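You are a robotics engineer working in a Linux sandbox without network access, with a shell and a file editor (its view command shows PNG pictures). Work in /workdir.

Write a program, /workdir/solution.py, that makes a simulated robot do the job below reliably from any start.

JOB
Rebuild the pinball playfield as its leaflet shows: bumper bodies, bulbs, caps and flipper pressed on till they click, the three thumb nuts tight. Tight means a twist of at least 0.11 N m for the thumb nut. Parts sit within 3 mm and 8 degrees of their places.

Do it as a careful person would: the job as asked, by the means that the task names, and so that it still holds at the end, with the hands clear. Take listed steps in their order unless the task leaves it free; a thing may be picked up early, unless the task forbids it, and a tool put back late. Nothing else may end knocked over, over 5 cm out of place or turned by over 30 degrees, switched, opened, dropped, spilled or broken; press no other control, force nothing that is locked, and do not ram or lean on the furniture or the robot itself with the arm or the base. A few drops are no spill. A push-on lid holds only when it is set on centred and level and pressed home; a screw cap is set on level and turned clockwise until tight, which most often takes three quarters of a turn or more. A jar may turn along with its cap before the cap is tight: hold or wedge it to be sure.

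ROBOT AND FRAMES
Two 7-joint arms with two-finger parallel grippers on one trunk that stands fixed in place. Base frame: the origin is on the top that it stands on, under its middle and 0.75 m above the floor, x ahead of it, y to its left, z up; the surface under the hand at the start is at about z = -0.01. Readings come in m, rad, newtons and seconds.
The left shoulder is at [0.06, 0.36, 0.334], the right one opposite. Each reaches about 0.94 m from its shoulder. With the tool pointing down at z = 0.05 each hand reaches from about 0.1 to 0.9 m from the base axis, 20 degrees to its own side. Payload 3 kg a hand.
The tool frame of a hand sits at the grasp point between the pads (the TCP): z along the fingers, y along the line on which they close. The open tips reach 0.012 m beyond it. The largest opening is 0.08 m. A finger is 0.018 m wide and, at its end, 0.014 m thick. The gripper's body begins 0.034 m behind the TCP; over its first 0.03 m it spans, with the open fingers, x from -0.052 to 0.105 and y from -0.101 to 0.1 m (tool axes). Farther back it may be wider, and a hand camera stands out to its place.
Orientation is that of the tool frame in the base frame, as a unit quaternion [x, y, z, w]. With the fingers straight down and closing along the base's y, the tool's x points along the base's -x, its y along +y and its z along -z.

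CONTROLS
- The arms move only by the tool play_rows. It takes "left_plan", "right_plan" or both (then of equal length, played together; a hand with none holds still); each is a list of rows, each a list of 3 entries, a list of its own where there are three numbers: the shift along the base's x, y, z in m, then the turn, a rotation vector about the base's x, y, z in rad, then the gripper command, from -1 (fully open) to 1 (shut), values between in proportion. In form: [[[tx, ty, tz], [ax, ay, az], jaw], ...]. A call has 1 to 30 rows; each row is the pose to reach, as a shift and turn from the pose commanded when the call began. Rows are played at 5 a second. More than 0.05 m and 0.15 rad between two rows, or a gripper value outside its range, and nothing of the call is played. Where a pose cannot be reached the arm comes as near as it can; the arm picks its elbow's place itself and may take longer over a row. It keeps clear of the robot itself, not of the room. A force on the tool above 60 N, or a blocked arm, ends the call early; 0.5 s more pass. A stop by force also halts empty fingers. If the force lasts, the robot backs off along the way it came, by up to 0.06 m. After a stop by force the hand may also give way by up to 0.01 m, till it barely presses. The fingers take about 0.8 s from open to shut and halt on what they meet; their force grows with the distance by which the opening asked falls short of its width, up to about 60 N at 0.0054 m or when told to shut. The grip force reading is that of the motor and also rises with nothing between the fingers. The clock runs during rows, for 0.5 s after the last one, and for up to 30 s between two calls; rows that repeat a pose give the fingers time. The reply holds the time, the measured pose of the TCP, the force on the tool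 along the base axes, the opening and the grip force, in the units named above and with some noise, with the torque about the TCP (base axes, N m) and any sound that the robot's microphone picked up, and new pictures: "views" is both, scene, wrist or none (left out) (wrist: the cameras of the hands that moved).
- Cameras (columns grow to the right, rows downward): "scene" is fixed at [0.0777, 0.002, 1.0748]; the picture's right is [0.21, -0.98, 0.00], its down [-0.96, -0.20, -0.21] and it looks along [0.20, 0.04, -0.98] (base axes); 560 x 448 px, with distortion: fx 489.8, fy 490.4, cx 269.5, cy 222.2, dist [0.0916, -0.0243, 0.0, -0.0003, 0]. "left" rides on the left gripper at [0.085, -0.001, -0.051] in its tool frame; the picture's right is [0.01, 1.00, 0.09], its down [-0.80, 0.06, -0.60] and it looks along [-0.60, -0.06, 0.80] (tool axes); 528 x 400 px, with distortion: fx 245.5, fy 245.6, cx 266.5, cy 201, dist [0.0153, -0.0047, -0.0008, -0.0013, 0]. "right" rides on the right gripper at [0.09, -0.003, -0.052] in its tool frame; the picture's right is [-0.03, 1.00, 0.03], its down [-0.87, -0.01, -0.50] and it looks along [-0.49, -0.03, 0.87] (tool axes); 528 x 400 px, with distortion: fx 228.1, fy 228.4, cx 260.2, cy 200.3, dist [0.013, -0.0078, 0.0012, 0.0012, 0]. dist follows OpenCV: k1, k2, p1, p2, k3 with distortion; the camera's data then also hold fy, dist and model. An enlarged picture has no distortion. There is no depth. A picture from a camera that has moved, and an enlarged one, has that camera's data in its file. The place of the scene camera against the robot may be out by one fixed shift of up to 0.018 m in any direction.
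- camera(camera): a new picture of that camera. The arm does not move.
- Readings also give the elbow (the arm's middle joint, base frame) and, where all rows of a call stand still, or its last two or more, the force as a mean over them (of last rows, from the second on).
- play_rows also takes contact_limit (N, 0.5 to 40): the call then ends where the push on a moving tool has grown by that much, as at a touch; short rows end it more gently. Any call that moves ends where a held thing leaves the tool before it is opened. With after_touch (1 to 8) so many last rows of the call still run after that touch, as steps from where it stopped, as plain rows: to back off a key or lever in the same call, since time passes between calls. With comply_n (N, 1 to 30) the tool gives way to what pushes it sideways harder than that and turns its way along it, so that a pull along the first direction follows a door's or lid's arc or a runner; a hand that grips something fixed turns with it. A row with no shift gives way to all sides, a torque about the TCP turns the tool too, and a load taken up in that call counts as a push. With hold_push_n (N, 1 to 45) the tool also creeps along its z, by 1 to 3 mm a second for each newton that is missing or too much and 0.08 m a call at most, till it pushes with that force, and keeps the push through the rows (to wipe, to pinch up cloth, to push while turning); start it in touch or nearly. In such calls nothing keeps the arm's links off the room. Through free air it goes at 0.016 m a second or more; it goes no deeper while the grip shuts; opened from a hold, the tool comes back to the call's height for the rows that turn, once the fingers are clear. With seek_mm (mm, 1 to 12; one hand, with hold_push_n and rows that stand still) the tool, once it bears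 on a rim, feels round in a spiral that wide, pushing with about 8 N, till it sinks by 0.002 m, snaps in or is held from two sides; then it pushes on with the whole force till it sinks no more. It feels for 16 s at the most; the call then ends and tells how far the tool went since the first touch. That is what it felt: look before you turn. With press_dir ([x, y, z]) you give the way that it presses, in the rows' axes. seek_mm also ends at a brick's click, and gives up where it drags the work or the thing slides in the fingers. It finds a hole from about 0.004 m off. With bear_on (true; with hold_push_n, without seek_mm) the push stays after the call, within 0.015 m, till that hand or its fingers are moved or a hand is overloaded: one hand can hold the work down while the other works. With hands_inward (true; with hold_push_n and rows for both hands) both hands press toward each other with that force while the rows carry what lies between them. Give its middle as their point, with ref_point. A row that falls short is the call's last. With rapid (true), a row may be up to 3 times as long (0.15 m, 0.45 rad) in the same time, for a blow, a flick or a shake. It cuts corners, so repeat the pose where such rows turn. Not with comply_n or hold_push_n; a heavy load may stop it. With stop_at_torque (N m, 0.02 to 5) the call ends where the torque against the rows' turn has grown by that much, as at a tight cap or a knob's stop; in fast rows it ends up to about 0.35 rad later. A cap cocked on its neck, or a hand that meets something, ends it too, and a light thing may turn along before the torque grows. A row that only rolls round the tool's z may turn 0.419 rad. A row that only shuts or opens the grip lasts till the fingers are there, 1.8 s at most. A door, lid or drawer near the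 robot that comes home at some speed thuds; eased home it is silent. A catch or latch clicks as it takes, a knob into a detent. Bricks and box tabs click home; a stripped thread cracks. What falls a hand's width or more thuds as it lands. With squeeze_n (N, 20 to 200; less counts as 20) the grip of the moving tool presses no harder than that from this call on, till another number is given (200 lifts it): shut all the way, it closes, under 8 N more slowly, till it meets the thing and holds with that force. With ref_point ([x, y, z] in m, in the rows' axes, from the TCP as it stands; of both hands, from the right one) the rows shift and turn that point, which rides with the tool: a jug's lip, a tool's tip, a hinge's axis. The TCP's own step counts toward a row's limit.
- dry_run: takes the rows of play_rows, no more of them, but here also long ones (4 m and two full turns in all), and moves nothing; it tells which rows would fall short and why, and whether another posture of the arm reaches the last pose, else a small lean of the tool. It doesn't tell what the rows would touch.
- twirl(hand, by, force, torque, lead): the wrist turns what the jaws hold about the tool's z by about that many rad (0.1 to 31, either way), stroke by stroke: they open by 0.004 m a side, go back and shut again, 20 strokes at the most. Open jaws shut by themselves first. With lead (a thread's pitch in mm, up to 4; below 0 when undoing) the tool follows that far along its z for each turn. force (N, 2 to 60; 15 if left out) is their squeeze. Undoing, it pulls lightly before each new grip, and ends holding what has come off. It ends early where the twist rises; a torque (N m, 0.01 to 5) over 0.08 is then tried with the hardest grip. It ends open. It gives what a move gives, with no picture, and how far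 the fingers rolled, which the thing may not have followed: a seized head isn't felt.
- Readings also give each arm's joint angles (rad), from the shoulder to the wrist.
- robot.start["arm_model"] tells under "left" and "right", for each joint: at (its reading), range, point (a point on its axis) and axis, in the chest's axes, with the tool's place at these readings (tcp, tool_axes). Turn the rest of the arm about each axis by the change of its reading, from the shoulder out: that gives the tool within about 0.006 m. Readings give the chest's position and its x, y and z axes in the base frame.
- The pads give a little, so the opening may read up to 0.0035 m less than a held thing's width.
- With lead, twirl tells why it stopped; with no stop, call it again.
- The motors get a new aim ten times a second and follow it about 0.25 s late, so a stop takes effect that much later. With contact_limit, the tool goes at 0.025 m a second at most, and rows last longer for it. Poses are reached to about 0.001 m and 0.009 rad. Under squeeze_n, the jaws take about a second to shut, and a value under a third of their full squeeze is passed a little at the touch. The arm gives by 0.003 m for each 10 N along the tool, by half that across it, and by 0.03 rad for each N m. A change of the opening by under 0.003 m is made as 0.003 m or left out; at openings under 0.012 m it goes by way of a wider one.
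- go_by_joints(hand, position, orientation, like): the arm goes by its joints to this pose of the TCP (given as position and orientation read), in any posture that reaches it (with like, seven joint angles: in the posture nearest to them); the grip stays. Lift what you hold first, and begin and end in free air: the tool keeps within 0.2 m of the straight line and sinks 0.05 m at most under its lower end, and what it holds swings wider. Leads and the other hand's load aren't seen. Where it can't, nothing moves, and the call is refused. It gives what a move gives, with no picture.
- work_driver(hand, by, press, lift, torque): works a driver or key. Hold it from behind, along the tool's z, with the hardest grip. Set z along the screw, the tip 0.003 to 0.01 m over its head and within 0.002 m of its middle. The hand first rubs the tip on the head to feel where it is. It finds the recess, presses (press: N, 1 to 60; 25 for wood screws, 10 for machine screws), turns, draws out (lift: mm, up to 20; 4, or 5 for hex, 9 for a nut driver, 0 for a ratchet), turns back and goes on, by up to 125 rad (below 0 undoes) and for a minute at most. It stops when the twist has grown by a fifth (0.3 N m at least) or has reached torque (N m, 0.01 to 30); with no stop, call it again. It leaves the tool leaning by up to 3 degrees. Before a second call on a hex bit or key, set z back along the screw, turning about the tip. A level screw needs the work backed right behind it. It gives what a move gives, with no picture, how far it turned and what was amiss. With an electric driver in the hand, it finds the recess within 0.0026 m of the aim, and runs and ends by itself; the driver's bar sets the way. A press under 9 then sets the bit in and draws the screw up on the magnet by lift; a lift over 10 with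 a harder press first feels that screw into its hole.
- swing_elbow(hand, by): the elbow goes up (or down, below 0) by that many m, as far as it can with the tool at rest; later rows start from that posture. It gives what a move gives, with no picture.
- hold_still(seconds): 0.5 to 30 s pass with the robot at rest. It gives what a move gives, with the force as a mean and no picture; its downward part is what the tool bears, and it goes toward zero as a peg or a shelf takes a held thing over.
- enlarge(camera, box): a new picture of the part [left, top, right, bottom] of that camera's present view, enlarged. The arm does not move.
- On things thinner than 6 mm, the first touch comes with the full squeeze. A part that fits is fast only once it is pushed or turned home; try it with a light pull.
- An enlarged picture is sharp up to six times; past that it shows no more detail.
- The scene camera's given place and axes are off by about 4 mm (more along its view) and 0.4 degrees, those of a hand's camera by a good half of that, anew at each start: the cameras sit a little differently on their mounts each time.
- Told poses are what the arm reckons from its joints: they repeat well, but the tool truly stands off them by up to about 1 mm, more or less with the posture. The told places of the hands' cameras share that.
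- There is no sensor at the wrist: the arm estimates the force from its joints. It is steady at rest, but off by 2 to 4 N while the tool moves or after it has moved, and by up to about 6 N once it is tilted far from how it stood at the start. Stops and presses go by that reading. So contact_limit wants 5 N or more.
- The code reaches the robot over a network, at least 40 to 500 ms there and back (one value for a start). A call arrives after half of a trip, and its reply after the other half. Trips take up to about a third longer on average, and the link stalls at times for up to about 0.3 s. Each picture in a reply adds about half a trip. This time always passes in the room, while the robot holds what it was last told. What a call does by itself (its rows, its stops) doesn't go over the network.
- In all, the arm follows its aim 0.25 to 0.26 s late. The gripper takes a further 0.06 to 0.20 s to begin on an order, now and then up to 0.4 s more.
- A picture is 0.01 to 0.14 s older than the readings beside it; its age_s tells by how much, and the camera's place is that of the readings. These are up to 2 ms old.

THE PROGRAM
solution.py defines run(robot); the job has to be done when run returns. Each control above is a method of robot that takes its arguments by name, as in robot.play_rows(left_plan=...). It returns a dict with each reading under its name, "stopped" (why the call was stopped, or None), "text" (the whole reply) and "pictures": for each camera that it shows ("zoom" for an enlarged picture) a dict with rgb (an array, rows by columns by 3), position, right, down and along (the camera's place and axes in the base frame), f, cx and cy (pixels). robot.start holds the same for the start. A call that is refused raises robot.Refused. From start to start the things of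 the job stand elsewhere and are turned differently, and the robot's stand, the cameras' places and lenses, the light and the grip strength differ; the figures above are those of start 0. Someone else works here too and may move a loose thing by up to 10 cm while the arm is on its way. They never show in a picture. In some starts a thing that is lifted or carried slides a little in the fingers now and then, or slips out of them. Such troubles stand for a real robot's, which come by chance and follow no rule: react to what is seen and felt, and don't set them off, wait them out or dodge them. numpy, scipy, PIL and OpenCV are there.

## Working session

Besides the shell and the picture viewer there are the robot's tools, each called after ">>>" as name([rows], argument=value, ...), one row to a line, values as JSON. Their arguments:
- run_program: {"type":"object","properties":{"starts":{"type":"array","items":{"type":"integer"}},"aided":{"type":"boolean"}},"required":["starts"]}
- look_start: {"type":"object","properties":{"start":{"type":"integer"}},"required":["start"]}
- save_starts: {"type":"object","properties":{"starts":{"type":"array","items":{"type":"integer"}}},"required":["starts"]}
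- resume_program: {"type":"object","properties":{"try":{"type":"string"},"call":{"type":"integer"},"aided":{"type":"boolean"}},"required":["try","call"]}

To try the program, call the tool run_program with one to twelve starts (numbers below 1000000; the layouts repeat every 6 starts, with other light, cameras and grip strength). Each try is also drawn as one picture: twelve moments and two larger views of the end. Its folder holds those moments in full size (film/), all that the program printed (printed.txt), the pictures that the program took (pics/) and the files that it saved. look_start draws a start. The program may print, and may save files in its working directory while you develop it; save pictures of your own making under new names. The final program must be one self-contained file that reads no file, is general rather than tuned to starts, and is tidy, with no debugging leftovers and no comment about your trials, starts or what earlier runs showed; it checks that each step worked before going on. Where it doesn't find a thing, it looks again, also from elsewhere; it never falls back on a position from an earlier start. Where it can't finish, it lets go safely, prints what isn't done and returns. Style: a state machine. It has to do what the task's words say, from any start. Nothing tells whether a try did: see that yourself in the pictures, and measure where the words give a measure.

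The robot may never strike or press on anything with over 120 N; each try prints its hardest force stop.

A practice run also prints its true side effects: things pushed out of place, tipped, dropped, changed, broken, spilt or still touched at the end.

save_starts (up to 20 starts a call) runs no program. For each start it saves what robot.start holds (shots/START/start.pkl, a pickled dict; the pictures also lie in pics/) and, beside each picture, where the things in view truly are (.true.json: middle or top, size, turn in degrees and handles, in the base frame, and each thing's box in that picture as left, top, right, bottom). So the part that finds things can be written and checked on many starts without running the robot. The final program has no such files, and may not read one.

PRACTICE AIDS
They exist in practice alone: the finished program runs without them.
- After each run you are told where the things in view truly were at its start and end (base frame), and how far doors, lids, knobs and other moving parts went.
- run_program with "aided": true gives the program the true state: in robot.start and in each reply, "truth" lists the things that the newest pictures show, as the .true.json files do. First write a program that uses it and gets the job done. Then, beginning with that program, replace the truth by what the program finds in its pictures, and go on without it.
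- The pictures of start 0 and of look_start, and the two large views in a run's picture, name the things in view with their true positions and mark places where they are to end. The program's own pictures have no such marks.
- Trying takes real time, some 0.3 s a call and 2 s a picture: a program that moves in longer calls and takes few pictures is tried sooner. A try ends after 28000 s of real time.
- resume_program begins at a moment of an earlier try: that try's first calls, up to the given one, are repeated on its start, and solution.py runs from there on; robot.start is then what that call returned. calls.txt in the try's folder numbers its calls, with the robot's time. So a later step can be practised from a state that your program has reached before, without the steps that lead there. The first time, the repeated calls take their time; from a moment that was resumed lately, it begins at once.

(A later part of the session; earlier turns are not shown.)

```bash
cd /workdir && cat src/0_head.py src/a_geom.py src/c_vision.py
```

```text
"""Rebuild the pinball playfield in the order of its leaflet.

The hand cameras find the playfield, are calibrated on its print, and then find the parts by fitting their
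shapes to the edges in the pictures. A state machine takes each part through plan, approach, grip, carry,
align, insert, press or tighten, release and verify. Lengths are in millimetres and angles in degrees,
unless a name or comment says otherwise.
"""
import itertools
from dataclasses import dataclass, field, replace
from functools import cached_property

import cv2
import numpy as np
from scipy.optimize import least_squares
from scipy.spatial import ConvexHull
from scipy.spatial.transform import Rotation

inv = np.linalg.inv
norm = np.linalg.norm


# ---------------------------------------------------------------------------
# Poses: 4 x 4 matrices, in millimetres and degrees
# ---------------------------------------------------------------------------

def pose(x=0.0, y=0.0, z=0.0, yaw=0.0, pitch=0.0, roll=0.0):
    """A shift, then turns about z, the new y and the new x."""
    out = np.eye(4)
    out[:3, :3] = Rotation.from_euler("ZYX", [yaw, pitch, roll], degrees=True).as_matrix()
    out[:3, 3] = x, y, z
    return out


def twist(six, about=(0.0, 0.0, 0.0)):
    """The motion by a shift and a rotation vector (rad) round a point."""
    out = np.eye(4)
    out[:3, :3] = Rotation.from_rotvec(six[3:]).as_matrix()
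    out[:3, 3] = np.add(six[:3], about) - out[:3, :3] @ about
    return out


def apply(frame, points):
    return np.asarray(points, float) @ frame[:3, :3].T + frame[:3, 3]


def turn_between(a, b):
    """The rotation vector (rad) that turns pose a into pose b."""
    return Rotation.from_matrix(b[:3, :3] @ a[:3, :3].T).as_rotvec()


def yaw_of(frame):
    return np.degrees(np.arctan2(frame[1, 0], frame[0, 0]))


def lean_of(frame):
    """The angle between a pose's z and the vertical."""
    return np.degrees(np.arccos(np.clip(frame[2, 2], -1, 1)))


def wrap(angle, period=360.0):
    return (angle + period / 2) % period - period / 2


def unit(vectors):
    return vectors / np.maximum(norm(vectors, axis=-1, keepdims=True), 1e-9)


# ---------------------------------------------------------------------------
# Shapes
# ---------------------------------------------------------------------------

def polygon(corners, z):
    return np.array([(x, y, z) for x, y in corners], float)


def circle(r, z, x=0.0, y=0.0, sides=36):
    a = np.arange(sides) * 2 * np.pi / sides
    return polygon(zip(x + r * np.cos(a), y + r * np.sin(a)), z)


def rect(w, d, z, x=0.0, y=0.0):
    return polygon([(x + i * w / 2, y + j * d / 2) for i, j in ((-1, -1), (1, -1), (1, 1), (-1, 1))], z)


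def lathe(*profile, at=(0.0, 0.0)):
    """A solid is a stack of rings; this one is turned from (radius, height) pairs."""
    return [circle(r, z, *at) for r, z in profile]


def block(w, d, bottom, top, at=(0.0, 0.0)):
    return [rect(w, d, bottom, *at), rect(w, d, top, *at)]


def mark(line, normal=(0, 0, 1), closed=True):
    """A line printed on a face."""
    return (np.vstack([line, line[:1]]) if closed else line), normal


class Shape:
    """Solids and printed marks, sampled into the edges that a camera can see."""

    def __init__(self, solids, marks=(), scale=1.0):
        self.solids = [np.array(s) * scale for s in solids]
        self.corners = np.vstack([s.reshape(-1, 3) for s in self.solids])
        low, high = self.corners.min(0), self.corners.max(0)
        self.centre, self.radius, self.top = (low + high) / 2, (high - low).max() / 2, high[2]
        self.hulls = [np.unique(ConvexHull(s.reshape(-1, 3)).equations.round(3), axis=0) for s in self.solids]
        edges, triangles = [], []
        for rings in self.solids:
            ends = np.repeat(rings[[0, -1]].mean(1, keepdims=True), rings.shape[1], 1)
            a = np.concatenate([ends[:1], rings, ends[1:]])
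            b = np.roll(a, -1, 1)
            n = unit(np.cross(b[1:] - a[:-1], a[1:] - b[:-1]))
            edges += [np.stack([a[1:-1], b[1:-1], n[:-1], n[1:]], 2),
                      np.stack([a[1:-2], a[2:-1], n[1:-1], np.roll(n[1:-1], 1, 1)], 2)]
            triangles += [np.stack([a[1:-1], b[1:-1], b[2:]], 2), np.stack([a[:-2], b[1:-1], a[1:-1]], 2)]
        self.triangles = np.vstack([t.reshape(-1, 3, 3) for t in triangles])
        edges = [e.reshape(-1, 4, 3) for e in edges]
        sharp = [(e[:, 2] * e[:, 3]).sum(1) < 0.85 for e in edges]
        for line, normal in marks:
            n = np.tile(normal, (len(line) - 1, 1))
            edges.append(np.stack([line[:-1] * scale, line[1:] * scale, n, n], 1))
            sharp.append(np.ones(len(n), bool))
        a, b, left, right = np.vstack(edges).transpose(1, 0, 2)
        lengths = norm(b - a, axis=1)
        ends = np.cumsum(lengths)
        along = np.arange(0, ends[-1], self.radius ** 0.5 / 3.5)[1:]
        i = np.searchsorted(ends, along)
        self.points = b[i] + (a - b)[i] * ((ends[i] - along) / lengths[i])[:, None]
        self.tangents, self.sides, self.sharp = unit(b - a)[i], (left[i], right[i]), np.concatenate(sharp)[i]

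    def visible(self, frame, eye, blockers=()):
        """Which edge points show from the eye; blockers are (shape, pose) pairs."""
        local = apply(inv(frame), eye)
        sight = unit(local - self.points)
        left, right = ((n * sight).sum(1) for n in self.sides)
        i = np.flatnonzero((left * right < 0) | (self.sharp & (np.maximum(left, right) > 0.1)))
        a, b, c = (self.triangles - local).transpose(1, 0, 2)
        volume = (a * np.cross(b, c)).sum(1)
        front = volume < -1e-3
        rays = self.points[i] + 0.05 * (self.sides[0][i] + self.sides[1][i]) - local
        u, v, w = (rays @ (np.cross(p, q)[front] / volume[front, None]).T for p, q in ((b, c), (c, a), (a, b)))
        i = i[~((u >= 0) & (v >= 0) & (w >= 0) & (u + v + w > 1 + 0.5 / norm(local))).any(1)]
        return i[~hidden(apply(frame, self.points[i]), eye, blockers)]


def hidden(points, eye, blockers):
    """Which of the points lie behind one of the blockers, as seen from the eye."""
    out = np.zeros(len(points), bool)
    for shape, frame in blockers:
        local = apply(inv(frame), eye)
        rays = apply(inv(frame), points) - local
        near = np.flatnonzero(norm(np.cross(unit(rays), shape.centre - local), axis=1) < 1.8 * shape.radius)
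        for planes in shape.hulls if len(near) else ():
            rate = rays[near] @ planes[:, :3].T + 1e-9
            cut = (0.4 - planes[:, :3] @ local - planes[:, 3]) / rate
            enter, leave = np.where(rate < 0, cut, 0).max(1), np.where(rate > 0, cut, 1).min(1)
            out[near] |= np.maximum(enter, 0) < np.minimum(leave, 1)
    return out


# ---------------------------------------------------------------------------
# Vision: shapes are fitted to the edges in the pictures
# ---------------------------------------------------------------------------

def gradient_tensor(rgb, blur):
    """Per pixel gx*gx, 2*gx*gy and gy*gy over the colours, in units of the grain."""
    image = cv2.GaussianBlur(rgb.astype(np.float32), (0, 0), blur)
    gx, gy = (cv2.Scharr(image, -1, *order) / 32 for order in ((1, 0), (0, 1)))
    tensor = np.dstack([(gx * gx).sum(2), 2 * (gx * gy).sum(2), (gy * gy).sum(2)])
    return tensor / np.clip(9 * np.percentile(tensor[..., 0] + tensor[..., 2], 30), 2.0, 30.0)


class View:
    """A picture without distortion, and the pose of its camera."""

    def __init__(self, picture, camera):
        self.picture, self.camera, self.eye = picture, camera, camera[:3, 3]
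        self.rgb, self.f = picture["rgb"], picture["f"]
        self.middle = np.array([picture["cx"], picture["cy"]])
        self.size = np.array(self.rgb.shape[1::-1])
        self.tensor = gradient_tensor(self.rgb, 0.9)

    def project(self, points):
        local = apply(inv(self.camera), points)
        return self.middle + self.f * local[..., :2] / np.maximum(local[..., 2:], 1.0)

    def shows(self, pixels, border=3):
        return ((pixels > border) & (pixels < self.size - 1 - border)).all(-1)

    def pixels_per_mm(self, point):
        return self.f / max(apply(inv(self.camera), point)[2], 30.0)

    def on_level(self, pixels, z):
        """Where the rays through the pixels meet the height z."""
        flat = (np.asarray(pixels) - self.middle) / self.f
        rays = flat @ self.camera[:3, :2].T + self.camera[:3, 2]
        return self.eye + rays * (z - self.eye[2]) / np.minimum(rays[..., 2:], -0.05)

    def outline(self, shape, frame, blockers=()):
        """A shape's visible edge points, their pixels and the edges' normals in the picture."""
        i = shape.visible(frame, self.eye, blockers)
        points = apply(frame, shape.points[i])
        pixels = self.project(points)
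        along = self.project(points + shape.tangents[i] @ frame[:3, :3].T) - pixels
        keep = self.shows(pixels) & (norm(along, axis=1) > 0.25 * self.f / norm(points - self.eye, axis=1))
        return points[keep], pixels[keep], unit(along[keep, ::-1] * (1, -1))

    def silhouette(self, things):
        """A mask of the pixels that these (shape, pose) pairs cover."""
        mask = np.zeros(self.rgb.shape[:2], np.uint8)
        for shape, frame in things:
            for solid in shape.solids:
                pixels = self.project(apply(frame, solid.reshape(-1, 3))).clip(-9999, 9999)
                cv2.fillConvexPoly(mask, cv2.convexHull(pixels.round().astype(np.int32)), 1)
        return mask

    def nearest_edges(self, pixels, normals, reach):
        """How far along each normal the likeliest edge lies (NaN where there is none)."""
        steps = np.arange(-reach - 0.5, reach + 0.75, 0.5)
        at = (pixels[:, None] + steps[:, None] * normals[:, None]).astype(np.float32)
        tensor = cv2.remap(self.tensor, at, None, cv2.INTER_CUBIC)
        x, y = normals.T
        across = (tensor * np.stack([x * x, x * y, y * y], 1)[:, None]).sum(2)
        g = np.sqrt(np.maximum(across, 0))
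        aligned = (across > 0.8 * (tensor[..., 0] + tensor[..., 2])) & (g > 1)
        peak = aligned[:, 1:-1] & (g[:, 1:-1] >= g[:, :-2]) & (g[:, 1:-1] > g[:, 2:])
        score = peak * g[:, 1:-1] ** 0.4 * np.exp(-1.5 * (steps[1:-1] / reach) ** 2)
        best, rows = score.argmax(1) + 1, np.arange(len(pixels))
        a, b, c = g[rows, best - 1], g[rows, best], g[rows, best + 1]
        offsets = steps[best] + 0.25 * (a - c) / np.minimum(a - 2 * b + c, -1e-6)
        return np.where(peak.any(1), offsets, np.nan)


@dataclass
class Fit:
    pose: np.ndarray
    support: float = 0.0    # the share of the shape's visible edges that the pictures bear out


def fit_shape(shape, views, start, spread, reach=1.5, blockers=(), prior=None, least=0.0):
    """Refine a pose. Spread: how far (3 x mm, 3 x degrees) it is likely to lie from the prior.

    If less than the share `least` of the shape is in sight, that counts against the fit.
    """
    prior = start if prior is None else prior
    doubt_of_size = 0.05 / shape.radius
    stiffness = 1 / np.r_[spread[:3], np.radians(spread[3:]), doubt_of_size] ** 2
    frame = start
    for share in (1, 1, 0.7, 0.5, 0.35, 0.25, 0.2):
        centre = apply(frame, shape.centre)
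        slopes, gaps, widths = [], [], []
        for view in views:
            points, pixels, normals = view.outline(shape, frame, blockers)
            if len(points) < 8:
                continue
            zoom = view.pixels_per_mm(points.mean(0))
            window, noise = max(2.5, share * reach * zoom), np.hypot(0.4, 0.07 * zoom)
            local = apply(inv(view.camera), points)
            slope = np.c_[normals, -(normals * local[:, :2]).sum(1) / local[:, 2]] * view.f / local[:, 2:]
            slope, lever = slope @ view.camera[:3, :3].T, points - centre
            slopes.append(np.c_[slope, np.cross(lever, slope), (lever * slope).sum(1)] / noise)
            gaps.append(view.nearest_edges(pixels, normals, window) / noise)
            widths.append(np.full(len(points), max(1.0, window / 4 / noise)))
        if not gaps:
            return Fit(frame)
        found = np.isfinite(np.concatenate(gaps))
        slopes, gaps, widths = (np.concatenate(x)[found] for x in (slopes, gaps, widths))
        pull = np.r_[apply(prior, shape.centre) - centre, turn_between(frame, prior), 0]
        step = np.zeros(7)
        for soft in (3, 2, 1, 1, 1):
            weights = 20 * len(views) / len(found) / (1 + ((gaps - slopes @ step) / widths / soft) ** 2)
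            step = np.linalg.solve((slopes.T * weights) @ slopes + np.diag(stiffness),
                                   slopes.T @ (weights * gaps) + stiffness * pull)
        frame = twist(step[:6], centre) @ frame
    unblocked = sum(len(shape.visible(frame, view.eye)) for view in views)
    return Fit(frame, (abs(gaps - slopes @ step) < 2.5).sum() / max(len(found), least * unblocked))


def search_shape(shape, view, guesses, reach, blockers=(), keep=4):
    """Slide each guessed pose over the picture, by up to reach mm; return those that match best."""
    zoom = view.pixels_per_mm(apply(guesses[0], shape.centre))
    shrink = min(1.0, 28 / (shape.radius * zoom))
    small = cv2.resize(view.rgb, None, fx=shrink, fy=shrink, interpolation=cv2.INTER_AREA)
    tensor = gradient_tensor(small, 0.6)
    energy = tensor[..., 0] + tensor[..., 2] + 1e-6
    span = int(reach * zoom * shrink) + 1
    maps = []
    for a in np.arange(12) * np.pi / 12:
        across = tensor @ np.float32([np.cos(a) ** 2, np.cos(a) * np.sin(a), np.sin(a) ** 2])
        match = ((across / energy) ** 4 - 0.27) * energy / (energy + 3)
        maps.append(np.pad(cv2.GaussianBlur(match, (0, 0), 0.6), span + 1))
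    windows = np.lib.stride_tricks.sliding_window_view(np.array(maps), (2 * span + 1,) * 2, (1, 2))
    ranked = []
    for guess in guesses:
        _, pixels, normals = view.outline(shape, guess, blockers)
        if len(pixels) < 20:
            continue
        cols, rows = np.round((pixels + 0.5) * shrink + 0.5).astype(int).T
        bins = np.round(np.arctan2(normals[:, 1], normals[:, 0]) * 12 / np.pi).astype(int) % 12
        score = windows[bins, rows, cols].sum(0) / (len(pixels) + 40)
        centre = apply(guess, shape.centre)
        for _ in range(1 if len(guesses) > keep else keep):
            _, best, _, where = cv2.minMaxLoc(score)
            cv2.circle(score, where, 3, -1.0, -1)
            moved = view.on_level(view.project(centre) + (np.array(where) - span) / shrink, centre[2])
            ranked.append((best, pose(*(moved - centre)) @ guess))
    return [frame for _, frame in sorted(ranked, key=lambda r: -r[0])[:keep]]


# middle hue, hue tolerance, least saturation
HUES = {"yellow": (56, 14, 0.3), "red": (0, 22, 0.55), "blue": (220, 25, 0.35), "purple": (275, 30, 0.3),
        "green": (140, 40, 0.35), "orange": (20, 18, 0.45), "brass": (40, 25, 0.4)}
METALS = ("brass", "chrome")


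def colour_mask(rgb, colour):
    hue, saturation, value = cv2.split(cv2.cvtColor(rgb.astype(np.float32) / 255, cv2.COLOR_RGB2HSV))
    if colour in HUES:
        middle, tolerance, least = HUES[colour]
        return (abs(wrap(hue - middle)) < tolerance) & (saturation > least) & (value > 0.08)
    return (saturation < 0.3) & (value > (0.6 if colour == "white" else 0.1))


def colour_share(view, shape, frame, colour):
    """How much of a shape's silhouette has this colour."""
    inside = view.silhouette([(shape, frame)]) > 0
    return (colour_mask(view.rgb, colour) & inside).sum() / max(inside.sum(), 1)


def likely_pixels(view, colour, radius, known):
    """Where, outside the known things, a part of this colour and radius may be; the likeliest first."""
    free = cv2.dilate(view.silhouette(known), np.ones((9, 9), np.uint8)) == 0
    if colour in METALS:
        # Metal mirrors the table, so go by edges of all directions close together.
        tensor = view.tensor * (free / (view.tensor[..., 0] + view.tensor[..., 2] + 8))[..., None]
        xx, xy, yy = cv2.split(cv2.GaussianBlur(tensor, (0, 0), 0.8 * radius))
        score = (xx + yy - np.hypot(xx - yy, xy)) * radius / 12
    else:
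        rgb = cv2.GaussianBlur(view.rgb, (0, 0), 1.0)
        ground = cv2.resize(cv2.medianBlur(np.ascontiguousarray(rgb[::4, ::4]), 41), tuple(view.size))
        mask = np.float32(free & colour_mask(rgb, colour) & (norm(np.float32(rgb) - ground, axis=2) > 28))
        score = cv2.GaussianBlur(mask, (0, 0), 0.6 * radius) - cv2.GaussianBlur(mask, (0, 0), 1.8 * radius)
    rows, cols = np.nonzero((score == cv2.dilate(score, np.ones((15, 15), np.uint8))) & (score > 0.08))
    return [(cols[i], rows[i]) for i in np.argsort(-score[rows, cols])]
```

```bash
cd /workdir && cat src/e_scene.py src/f_plan.py src/z_debug.py
```

```text
# ---------------------------------------------------------------------------
# What is known of the table
# ---------------------------------------------------------------------------

@dataclass(eq=False)
class Thing:
    name: str
    shape: Shape
    pose: np.ndarray
    colour: str = ""
    loose: bool = False

    @property
    def centre(self):
        return apply(self.pose, self.shape.centre)


class Terrain:
    """Height maps of the things, each grown sideways by a margin: the hand has to stay above them."""

    MARGINS = {1: 8.0, 3: 3.0, 6: 1.0, 12: 0.0}     # margin: what it costs to have no more than that
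    CORNER, CELLS = np.array([-100, -750]), (1500, 1100)

    def __init__(self, table, things, arms):
        heights = np.full(self.CELLS, table, np.float32)
        faces = np.vstack([apply(thing.pose, thing.shape.triangles) for thing in things])
        faces = faces[np.cross(faces[:, 1] - faces[:, 0], faces[:, 2] - faces[:, 0])[:, 2] > 0.01]
        tops, corners = faces[..., 2].max(1), np.round(faces[..., :2] - self.CORNER).astype(np.int32)
        for i in np.argsort(tops):
            cv2.fillConvexPoly(heights, corners[i], float(tops[i]))
        for centre, radius in [((0, 0), 55)] + [(arm.shoulder[:2], 75) for arm in arms]:
            cv2.circle(heights, tuple(int(c) for c in centre - self.CORNER), radius, 400.0, -1)
        self.maps, last = {}, 0
        for margin in self.MARGINS:
            disc = cv2.getStructuringElement(cv2.MORPH_ELLIPSE, (2 * (margin - last) + 1,) * 2)
            heights = self.maps[margin] = cv2.dilate(heights, disc)
            last = margin

    def depth(self, points, margin):
        """How far the deepest of the points lies under the terrain."""
        cols, rows = np.round(points[:, :2] - self.CORNER).astype(int).T
        ground = self.maps[margin][rows.clip(0, self.CELLS[0] - 1), cols.clip(0, self.CELLS[1] - 1)]
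        return (ground - points[:, 2]).max()

    def hand_depth(self, arm, tool, opening, margin):
        finger = arm.finger_points + (0, opening / 2, 0)
        return max(self.depth(apply(tool, np.r_[finger, finger * (1, -1, 1)]), margin),
                   self.depth(apply(tool, arm.body_points), margin) + 1 + margin / 2)

    def tightness(self, arm, tool, opening):
        """A cost that grows as the hand has less room and is infinite where it has none."""
        for margin in sorted(self.MARGINS, reverse=True):
            if self.hand_depth(arm, tool, opening, margin) <= 0:
                return self.MARGINS[margin]
        return np.inf


class Scene:
    def __init__(self, board, scale, arms):
        self.scale, self.arms = scale, arms
        self.board = Thing("playfield", Shape(*playfield(), scale), board)
        self.table = board[2, 3] - BOARD_HEIGHT * scale
        self.cruise = board[2, 3] + 71 * scale + 20         # over the finished bumpers
        self.shapes = {name: Shape(kind.solids, kind.marks, scale) for name, kind in KINDS.items()}
        self.things = [self.board]
        self._terrains = {}

    def on_board(self, at, board=None):
        """The pose of a nominal place in the playfield's frame."""
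        return (self.board.pose if board is None else board) @ pose(*(self.scale * np.array(at, float)))

    def slots(self, name):
        """The poses in which the tray holds this sort of part."""
        return [self.on_board(slot, self.named("tray")[0].pose) for slot in TRAY_SLOTS.get(name, ())]

    def named(self, name):
        return [thing for thing in self.things if thing.name == name]

    def spares(self, step):
        return [thing for thing in self.named(step.name) if thing.loose and thing.colour == step.colour]

    def missing(self):
        """The (name, colour) of each sort of part of which too few are known."""
        wanted = [(step.name, step.colour) for step in LEAFLET_STEPS]
        known = [(thing.name, thing.colour) for thing in self.things]
        return [sort for sort in dict.fromkeys(wanted) if known.count(sort) < wanted.count(sort)]

    def blockers(self, but=None):
        return [(thing.shape, thing.pose) for thing in self.things if thing is not but]

    def terrain(self, *without):
        things = [thing for thing in self.things if thing not in without]
        key = b"".join(thing.pose.tobytes() for thing in things)
        if key not in self._terrains:
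            self._terrains = dict(list(self._terrains.items())[-3:])
            self._terrains[key] = Terrain(self.table, things, self.arms)
        return self._terrains[key]

    def above(self, tool, load=None):
        """The tool pose raised till the hand and its load (points in its frame) can travel."""
        lowest = apply(tool, [(0, 0, TIP)] if load is None else np.r_[load, [(0, 0, TIP)]])[:, 2].min()
        return pose(z=max(0.0, self.cruise - lowest)) @ tool

    def route(self, arm, goal, part=None, load=None):
        """Straight up, then round the shoulder and over whatever is tall, to a goal in free air."""
        start, terrain = self.above(arm.tool, load), self.terrain(part)
        change = abs(arm.to_polar(goal) - arm.to_polar(start))
        knots = [start] + arm.arc(start, goal, int(max(len(line(start, goal)), change[3] / 7, change[1] / 4.5)) + 1)
        lifts = np.array([max(0.0, terrain.hand_depth(arm, knot, 80, 12) + 5) for knot in knots])
        apart = abs(np.subtract.outer(np.arange(len(knots)), np.arange(len(knots))))
        lifts = (lifts.clip(0, 200) - 25 * (apart - 1).clip(0)).max(1)
        knots = [arm.tool] + [pose(z=lift) @ knot for lift, knot in zip(lifts, knots)] + [goal]
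        return [frame for a, b in zip(knots, knots[1:]) for frame in line(a, b, 48.0)]


# ---------------------------------------------------------------------------
# Choosing a part, a hand and a grip
# ---------------------------------------------------------------------------

MOUNT, SET_DOWN, DRAG = "mount", "set down", "drag"

# Stances of the hand on a part: its pitch (above 0 the camera is raised) and its shift toward the camera
UPRIGHT = ((0, 0),)
LEANING = UPRIGHT + ((15, 0), (-15, 0), (30, 0), (-25, 0), (45, 0))
OFF_CENTRE = LEANING + ((15, -5), (-15, 5), (30, -7), (-25, 7))


@dataclass
class Plan:
    cost: float
    arm: Arm
    part: Thing
    hold: np.ndarray            # the tool's pose in the part's frame
    width: float
    opening: float
    pick: np.ndarray            # the tool's pose as it takes the part
    goal: np.ndarray = None     # the pose that the part is brought to
    action: str = MOUNT

    @property
    def load(self):
        return apply(inv(self.hold), self.part.shape.corners)


def by_cost(plans):
    return sorted((plan for plan in plans if plan.cost < np.inf), key=lambda plan: plan.cost)


class Planner:
    def __init__(self, scene, step, active, failures):
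        self.scene, self.step, self.kind = scene, step, KINDS[step.name]
        self.active, self.failures = active, failures
        self._costs = {}

    def pose_cost(self, arm, tool, opening, part):
        """What it costs the arm to be at this pose, and its roll there."""
        key = arm.name, id(part), round(opening), (tool.round(2) + 0.0).tobytes()
        if key not in self._costs:
            cost = arm.strain(tool)
            if cost < np.inf:
                cost += self.scene.terrain(part).tightness(arm, tool, opening)
            self._costs[key] = cost, arm.to_polar(tool)[3]
        return self._costs[key]

    def holds(self, stances):
        """Each way to hold the part: the tool's pose in its frame, the width, and a cost."""
        for rank, grip in enumerate(self.kind.grips):
            x, y, z = self.scene.scale * np.array(grip.at)
            for across, half, (pitch, shift) in itertools.product(grip.across, (-90, 90), stances):
                corner = max(z - 2, min(z, 1.2)) if pitch else z
                pad = 8 * np.cos(np.radians(pitch)) + 9 * abs(np.sin(np.radians(pitch)))
                hold = pose(x, y, corner + pad, across + half) @ DOWN @ pose(shift, pitch=pitch) @ pose(z=8 - TIP)
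                off_axis = abs(wrap(across, 180)) / 90 if self.kind.period == 180 else 0
                yield hold, self.scene.scale * grip.width, abs(pitch) / 5 + abs(shift) + 2 * rank + off_axis

    def doubt(self, arm, part, tool):
        """A cost for being like a plan that has failed."""
        return sum(2 + 6 * (norm(turn_between(tool, plan.pick)) < 0.5)
                   for plan in self.failures if plan.arm is arm and plan.part is part)

    def picks(self, part, frame, stances):
        for arm, (hold, width, cost) in itertools.product(self.scene.arms, list(self.holds(stances))):
            tool = frame @ hold
            room, opening = min((self.pose_cost(arm, tool, opening, part)[0] + extra, opening)
                                for opening, extra in ((min(width + 13, 80), 0), (width + 6, 1.5)))
            if room < np.inf:
                eye = apply(pose(z=25) @ tool, arm.mount[:3, 3])
                unseen = hidden(apply(frame, part.shape.corners[::5]), eye, self.scene.blockers(part)[:3]).mean()
                swing = abs(arm.to_polar(tool)[3] - arm.to_polar(arm.tool)[3]) / 300 + 0.5 * (arm is not self.active)
                cost += room + 3 * unseen + swing + self.doubt(arm, part, tool)
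                yield Plan(cost, arm, part, hold, width, opening, tool)

    def best_goal(self, plan, goals, action):
        """The plan with the best of these (pose, cost) pairs as its goal."""
        first = plan.arm.to_polar(plan.pick)[3]
        best = replace(plan, cost=np.inf)
        for goal, extra in goals:
            cost, roll = self.pose_cost(plan.arm, goal @ plan.hold, plan.width + 6, plan.part)
            cost += plan.cost + extra + abs(roll - first) / 200
            if cost < best.cost:
                best = replace(plan, cost=cost, goal=goal, action=action)
        return best

    @cached_property
    def seats(self):
        return [(self.scene.on_board(self.step.seat) @ pose(yaw=yaw), 0) for yaw in range(0, 360, self.kind.period)]

    def mountings(self, part, frame, stances):
        stances = UPRIGHT if part.name == "nut" else stances       # a nut is turned about the tool's axis
        return by_cost(self.best_goal(pick, self.seats, MOUNT) for pick in self.picks(part, frame, stances))

    def rests(self, part):
        """The poses in which the part can be set down, each with a cost of mounting it from there."""
        scene, period = self.scene, self.kind.period
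        frames = scene.slots(part.name) or [scene.on_board((*spot, 0)) @ pose(yaw=yaw) @ pose(*-part.shape.centre[:2])
                                            for spot in SPARE_ROOM for yaw in range(0, period, 45)]
        rests = []
        for frame in frames:
            if scene.terrain(part).depth(apply(frame, part.shape.points * (1, 1, 0)), 3) < 1:
                for plan in self.mountings(part, frame, UPRIGHT)[:1]:
                    rests += [(frame @ pose(yaw=turn), 5 + plan.cost / 2) for turn in range(0, 360, period)]
        return rests

    def set_downs(self, part):
        rests = self.rests(part)
        return [self.best_goal(pick, rests, SET_DOWN) for pick in by_cost(self.picks(part, part.pose, OFF_CENTRE))[:40]]

    def drags(self, part):
        """Plans that slide a part that no grip reaches into the open, under the finger tips."""
        scene = self.scene
        fixed = scene.terrain(*(thing for thing in scene.things if thing.loose))
        outline = apply(part.pose, part.shape.points)
        top = apply(part.pose, (*part.shape.points[:, :2].mean(0), part.shape.top))
        for way in range(0, 360, 45):
            heading, cost = apply(pose(yaw=yaw_of(scene.board.pose) + way), (1, 0, 0)), 10
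            for distance in range(15, 151, 15):
                if fixed.depth(outline + distance * heading, 1) > 5:
                    break
                cost += 0.3 + 2 * (scene.terrain(part).depth(outline + distance * heading, 1) > 5)
                goal = pose(*(distance * heading)) @ part.pose
                short = pose(*(goal[:3, 3] - 10 * heading)[:2], scene.table, yaw_of(goal))
                later = min((plan.cost for plan in self.picks(part, short, UPRIGHT)), default=np.inf)
                for arm, yaw in itertools.product(scene.arms, range(0, 360, 30)) if later < np.inf else ():
                    tool = pose(*top[:2], top[2] + TIP, yaw_of(scene.board.pose) + yaw) @ DOWN
                    room = max(self.pose_cost(arm, pose(*(gone * heading)) @ tool, 0, part)[0]
                               for gone in range(0, distance + 1, 15))
                    yield Plan(cost + later + room + self.doubt(arm, part, tool),
                               arm, part, inv(part.pose) @ tool, 0, 0, tool, goal, DRAG)

    def plans(self):
        """The plans worth a dry run, best first."""
        parts = self.scene.spares(self.step)
        plain = by_cost(plan for part in parts for plan in self.mountings(part, part.pose, UPRIGHT))
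        yield from self.varied([plan for plan in plain if plan.cost < 4], 10)
        yield from self.varied(by_cost(plan for part in parts for plan in
                                       self.mountings(part, part.pose, LEANING) + self.set_downs(part)), 50)
        if self.step.name not in TRAY_SLOTS:
            yield from self.varied(by_cost(plan for part in parts for plan in self.drags(part)), 20)

    @staticmethod
    def varied(plans, most):
        """Leave out the plans that differ little from a better one."""
        kept = []
        for plan in plans:
            if len(kept) < most and not any(plan.arm is other.arm and plan.part is other.part
                                            and norm(turn_between(plan.pick, other.pick)) < 0.17 for other in kept):
                kept.append(plan)
                yield plan

    def in_reach(self, plan):
        arm, above = plan.arm, self.scene.above
        start, place, lifted = above(arm.tool), plan.goal @ plan.hold, above(plan.pick, plan.load)
        return arm.can_follow([start] + arm.arc(start, above(plan.pick), 6) + [plan.pick, lifted]
                              + arm.arc(lifted, above(place, plan.load), 6) + [place])




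# ======================= development wrapper (not in the final file) =======================
import pickle, time, traceback, base64, zlib
np.set_printoptions(precision=2, suppress=True, linewidth=200)
_LOG, _FITS, _STATE = [], [], dict(n=0, t=0.0, state="", step="")
_print = print; _PICS = {}; _EXTRA = {}
def _log(*a): _LOG.append(" ".join(str(x) for x in a))
def print(*a):
    if not (str(a[0]).startswith("not done") and _LOG[-1].startswith("!! not done")): _print(f"[{_STATE['n']}]", *[str(x)[:1500 if "Trace" in str(x) or "File" in str(x) else 130] for x in a])
    _log("!!", *a)
def _six(T): return np.r_[T[:3, 3], Rotation.from_matrix(T[:3, :3]).as_euler("ZYX", degrees=True)]
class _Robot:
    def __init__(s, r): s.r, s.start, s.Refused = r, r.start, r.Refused
    def __getattr__(s, name):
        def f(**k):
            _STATE["n"] += 1
            try: r = getattr(s.r, name)(**k)
            except s.Refused as e:
                _log(f" {_STATE['n']} {name} REFUSED {e}"); raise
            r.pop("truth", None)
            if name == "enlarge":
                r["pictures"]["zoom"]["n"] = _STATE["n"]; _PICS[_STATE["n"]] = {a: b for a, b in r["pictures"]["zoom"].items() if a != "rgb"} | dict(hand=k["camera"], tool=getattr(_STATE["job"], k["camera"]).tool, width=getattr(_STATE["job"], k["camera"]).width) if k["camera"] != "scene" else {a: b for a, b in r["pictures"]["zoom"].items() if a != "rgb"}; _log(f" {_STATE['n']} enlarge")
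            elif name == "dry_run":
                _log(f" {_STATE['n']} dry", r["text"][:200].replace("\n", " "))
            elif "left_position" in r:
                h = k.get("hand") or ("left" if "left_plan" in k else "right"); rows = k.get(h + "_plan")
                _STATE["t"] = r["t"]
                _log(f" {_STATE['n']} t{r['t']} {name[:5]} {h[0]}", (len(rows), (np.array(rows[-1][0]) * 1000).round(1).tolist()) if rows else "",
                     {a: b for a, b in k.items() if not a.endswith("_plan") and a not in ("hand", "position", "orientation", "like")} or "",
                     "P", (np.array(r[h + "_position"]) * 1000).round(1).tolist(), "F", r[h + "_force"], "w", round(r[h + "_grip_width"] * 1000, 1),
                     {a: str(b)[:230] for a, b in r.items() if b and not a.startswith(("left_", "right_", "chest", "stop", "left joints", "right joints")) and a not in ("text", "t", "pictures", "stopped")} or "",
                     ("STOP " + r["stopped"].replace("the force on the tool changed by as much as was asked; the commanded pose now lies on the row's line, as far along as the tool got", "contact")[:260]) if r["stopped"] else "")
            return r
        return f
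_fit_shape = fit_shape
_NAMES = {}
def fit_shape(shape, views, start, spread, reach=1.5, blockers=(), prior=None, least=0.0):
    f = _fit_shape(shape, views, start, spread, reach, blockers, prior, least)
    job = _STATE["job"]
    def nm(sh):
        if sh is FINGER: return "finger"
        for k, v in (job.scene.shapes.items() if job.scene else ()):
            if v is sh: return k
        return {1: "leaflet", 6: "tray"}.get(len(sh.solids), "playfield")
    rec = dict(name=nm(shape), state=_STATE["state"], step=_STATE["step"], views=[(v.picture["n"], v.camera) for v in views], start=start, prior=prior, pose=f.pose,
               support=f.support, spread=spread, reach=reach, blockers=[(nm(s), T) for s, T in blockers], radius=shape.radius, scale=job.scene.scale if job.scene else 1, tool=job.arm.tool)
    last = _FITS[-1] if _FITS else None
    if last and last["name"] == rec["name"] and [n for n, _ in last["views"]] == [n for n, _ in rec["views"]] and _LOG[-1].startswith("    fit"):
        if rec["support"] <= last["support"]: return f
        _FITS.pop(); _LOG.pop()
    _FITS.append(rec)
    ref = start if prior is None else prior
    _log(f"    fit#{len(_FITS) - 1} {rec['name']} {f.support:.2f}", _six(f.pose), "d", np.r_[apply(f.pose, shape.centre) - apply(ref, shape.centre), np.degrees(turn_between(ref, f.pose))])
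    return f
_SNAPS = {}
def _snap(job):
    sc = job.scene
    return dict(corr=[a.correction for a in job.arms], mount=[a.mount for a in job.arms], jaw=[a.jaw for a in job.arms], arm=job.arm.name, scale=sc.scale, board=sc.board.pose,
                leaflet=sc.named('leaflet')[0].shape.radius / 200, things=[(t.name, t.pose, t.colour, t.loose) for t in sc.things[1:]], left=len(job.steps), start=_STATE["start"])
def _wrap_state(name):
    g = getattr(Job, name)
    def w(self):
        _STATE["state"] = name; _STATE["step"] = str(self.step) if self.steps else ""
        if name == "choose": _SNAPS[_STATE["n"]] = _snap(self)
        _log(f"== {name} {_STATE['step']} (after call {_STATE['n']})"); t = time.process_time()
        try: out = g(self)
        finally:
            if name in ("align", "insert", "press", "start_thread") and self.in_hand is not None: _log("   off", _six(inv(self.goal) @ self.arm.tool @ self.in_hand))
            if name == "verify" and _FITS: _log("   seated", _six(inv(self.goal) @ _FITS[-1]["pose"]))
        if name == "calibrate": _log("   scale", self.scene.scale, _six(self.scene.board.pose), *[_six(a.correction) for a in self.arms])
        if name == "survey": _log("   missing", self.scene.missing())
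        if name == "choose" and self.plan: _log("   plan", round(self.plan.cost, 1), self.plan.arm.name, self.plan.action.upper(), _six(self.plan.part.pose @ self.plan.hold @ DOWN), _six(self.plan.goal @ self.plan.hold @ DOWN), "cpu %.1f" % (time.process_time() - t))
        return out
    w.__name__ = name
    setattr(Job, name, w)
_shp = Job.see_held_part
def _see_held(self):
    b = self.in_hand; ok = _shp(self); c = self.plan.part.shape.centre
    _log("   held", ok, np.r_[apply(self.in_hand, c) - apply(b, c), np.degrees(turn_between(b, self.in_hand))]); return ok
Job.see_held_part = _see_held
for _n in _STATES: _wrap_state(_n)
def run(robot):
    r = _Robot(robot)
    try:
        if _RESUME:
            s = pickle.loads(zlib.decompress(base64.b64decode(_RESUME)))
            st = dict(s["start"])
            st["pictures"] = {h: dict(p, rgb=np.zeros((400, 528, 3), np.uint8)) for h, p in s["start"]["pictures"].items()}
            r.start = st
        _STATE["start"] = {k: v for k, v in r.start.items() if k not in ("pictures", "truth", "text")}
        _STATE["start"]["pictures"] = {h: {k: v for k, v in p.items() if k != "rgb"} for h, p in r.start["pictures"].items()}
        job = _STATE["job"] = Job(r)
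        if _RESUME:
            now = r.hold_still(seconds=0.5)
            for a, c, m, j in zip(job.arms, s["corr"], s["mount"], s["jaw"]): a.correction, a.mount, a.jaw = c, m, j; a._read(now)
            job.arm = getattr(job, s["arm"]); sc = job.scene = Scene(s["board"], s["scale"], job.arms)
            sh = dict(sc.shapes, leaflet=Shape(LEAFLET, (), s['leaflet']), tray=Shape(TRAY, (), sc.scale))
            sc.things += [Thing(n, sh[n], T, c, l) for n, T, c, l in s["things"]]
            job.steps = job.steps[len(job.steps) - s["left"]:]
            job.find_playfield = lambda: job.choose
        _HOOK(job)
        job.run()
    except BaseException:
        print(traceback.format_exc()[-1500:])
    finally:
        open("log.txt", "w").write("\n".join(_LOG)); pickle.dump(dict(fits=_FITS, snaps=_SNAPS, pics=_PICS, extra=_EXTRA), open("dbg.pkl", "wb"))
        _print("calls", _STATE["n"], "t", _STATE["t"], "cpu", round(time.process_time()))
```

```bash
cd /workdir && python3 tools/st.py 014 name=bulb; python3 tools/st.py 011 name=bulb; cat tools/lg.sh; grep -n "bulb" runs/014_start12/log.txt | grep "==" | head -40
```

```text
12 bulb 248 hand .88(-.6 0 .5 .4 .3 0) ins(.4 0 1.2) snap45 pre(1.5 0 -2.5) pop seat 1.00(-1.0 0 2.3 0 -.5 .1)
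12 bulb 274 hand .90(-.7 .3 .5 0 .3 0) ins(.5 -.2 1.4) pre(.7 0 -2.7) !press: the bulb did not click hand .88(-1.9 .8 -2.0 0 1.7 0) hand .84(-.2 -.3 -.1 -.3 -.2 0) SEEK ins(.7 -1.9 .2) pre(1.0 -1.5 -.3) !press: the bulb did not click hand .92(-.3 0 -.1 .3 .8 0) SEEK ins(1.4 -1.6 .3) pre(1.6 -1.7 -.4) !press: the bulb did not click hand .88(0 -.1 -.1 -.4 .3 0)
12 bulb 348 !approach: the bulb is not where it wa !no white bulb was found
13 bulb 238 hand .96(-1.2 0 1.1 .8 .2 0) hand .91(.2 0 0 0 .1 0) ins(.7 .2 1.2) snap45 pre(2.0 .4 -3.1) seat 1.00(-1.0 .1 1.2 0 .1 0)
13 bulb 266 hand .91(-1.4 .2 .4 -.2 .1 0) ins(.4 .2 1.5) pre(.6 0 -2.1) !press: the bulb did not click hand .92(-2.0 .1 -1.6 -2.7 2.5 -.1) hand .89(0 -.2 -.1 -.9 -.4 0)
13 bulb 301 !approach: the bulb is not where it wa !no white bulb was found
15 bulb 241 hand .86(-1.1 .2 .6 .9 .2 0) ins(.7 .1 1.3) snap45 pre(.6 .3 -.3) seat 1.00(-.9 0 1.7 0 -.9 .2)
15 bulb 267 hand .94(-3.4 .3 2.3 0 1.1 0) hand .92(.2 -.3 .1 .9 -.2 0) SEEK ins(1.5 -1.6 0) snap45 pre(1.2 -1.6 -1.4) seat 1.00(-.5 .8 1.4 0 -.4 -.6)
16 bulb 238 hand .93(-2.8 .6 1.7 -.4 .6 0) hand .91(.8 -.3 -.2 .4 -.1 0) ins(.9 -.4 .9) snap45 pre(.8 -.7 -.6) seat .97(-.3 1.1 1.4 0 -.4 -.2)
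16 bulb 266 hand .90(-1.3 .3 .5 -.1 -.3 0) ins(.8 -.1 1.3) snap45 pre(.6 -.2 .2) seat 1.00(.1 .9 1.2 0 -.2 -.3)
0 bulb 255 snap ins(-.7 -.9 -.3) pre(-.7 -.9 -.3) seat 1.00(0 -.5 .4 0 -.9 -1.6)
0 bulb 282 snap ins(0 -.1 -.1) pre(0 -.1 -.1) seat 1.00(0 -.4 .4 0 -.2 -1.6)
1 bulb 254 SEEK ins(1.8 -1.8 .1) snap45 pre(2.6 -2.0 -1.8) seat .95(-.6 .6 1.2 0 -.8 -.6)
1 bulb 280 ins(.5 0 1.5) snap45 pre(.6 .4 -.9) seat .95(.1 .8 1.5 0 -.1 -1.6)
3 bulb 279 ins(.6 .3 .9) snap45 pre(2.9 .2 -3.3) seat .97(.4 .1 .5 0 -2.3 .6)
3 bulb 305 ins(.7 -.1 1.2) snap45 pre(.9 -.4 -1.5) seat .98(-.2 .7 1.4 0 -.9 -1.0)
4 bulb 265 SEEK ins(4.2 -1.7 .9) !press: the bulb did not click ins(-.3 -.3 -3.6) !press: the bulb did not click ins(-.4 0 -4.8) !press: the bulb did not click ins(.8 0 -2.7) !press: the bulb did not click ins(.1 .7 -1.6) !press: the bulb did not click ins(-.5 -.3 -4.7) !press: the bulb did not click pop
#!/bin/bash
# lg.sh 011_0 from to
r=runs/${1/_/_start}/log.txt
awk -v a=$2 -v b=$3 '/^ [0-9]+ /{n=$1} n>=a && n<=b' $r | grep -v "enlarge$" | sed -E 's/\{"(left|right) joints allow[^]]*\]'"'"',? ?/{/; s/\{\}//; s/ +/ /g; s/(\.[0-9])[0-9]{3,}/\1/g' | cut -c1-${4:-230}
435:== choose white bulb at (-75, 42) (after call 247)
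438:== approach white bulb at (-75, 42) (after call 248)
446:== grip white bulb at (-75, 42) (after call 253)
451:== carry white bulb at (-75, 42) (after call 257)
456:== align white bulb at (-75, 42) (after call 259)
467:== insert white bulb at (-75, 42) (after call 265)
471:== press white bulb at (-75, 42) (after call 267)
475:== release white bulb at (-75, 42) (after call 269)
479:== verify white bulb at (-75, 42) (after call 272)
483:== choose white bulb at (17, 52) (after call 273)
486:== approach white bulb at (17, 52) (after call 274)
494:== grip white bulb at (17, 52) (after call 279)
499:== carry white bulb at (17, 52) (after call 283)
504:== align white bulb at (17, 52) (after call 285)
515:== insert white bulb at (17, 52) (after call 291)
519:== press white bulb at (17, 52) (after call 293)
525:== recover white bulb at (17, 52) (after call 296)
529:== carry white bulb at (17, 52) (after call 299)
534:== carry white bulb at (17, 52) (after call 301)
539:== align white bulb at (17, 52) (after call 303)
550:== insert white bulb at (17, 52) (after call 309)
557:== press white bulb at (17, 52) (after call 314)
563:== recover white bulb at (17, 52) (after call 317)
566:== carry white bulb at (17, 52) (after call 319)
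571:== align white bulb at (17, 52) (after call 321)
582:== insert white bulb at (17, 52) (after call 327)
589:== press white bulb at (17, 52) (after call 332)
595:== recover white bulb at (17, 52) (after call 335)
599:== change_grip white bulb at (17, 52) (after call 338)
600:== carry white bulb at (17, 52) (after call 338)
605:== set_down white bulb at (17, 52) (after call 340)
612:== choose white bulb at (17, 52) (after call 346)
616:== approach white bulb at (17, 52) (after call 348)
621:== recover white bulb at (17, 52) (after call 350)
623:== look_again white bulb at (17, 52) (after call 351)
634:== choose white bulb at (17, 52) (after call 358)
635:== find_part white bulb at (17, 52) (after call 358)
869:== finish white bulb at (17, 52) (after call 525)
872:== report white bulb at (17, 52) (after call 527)
```

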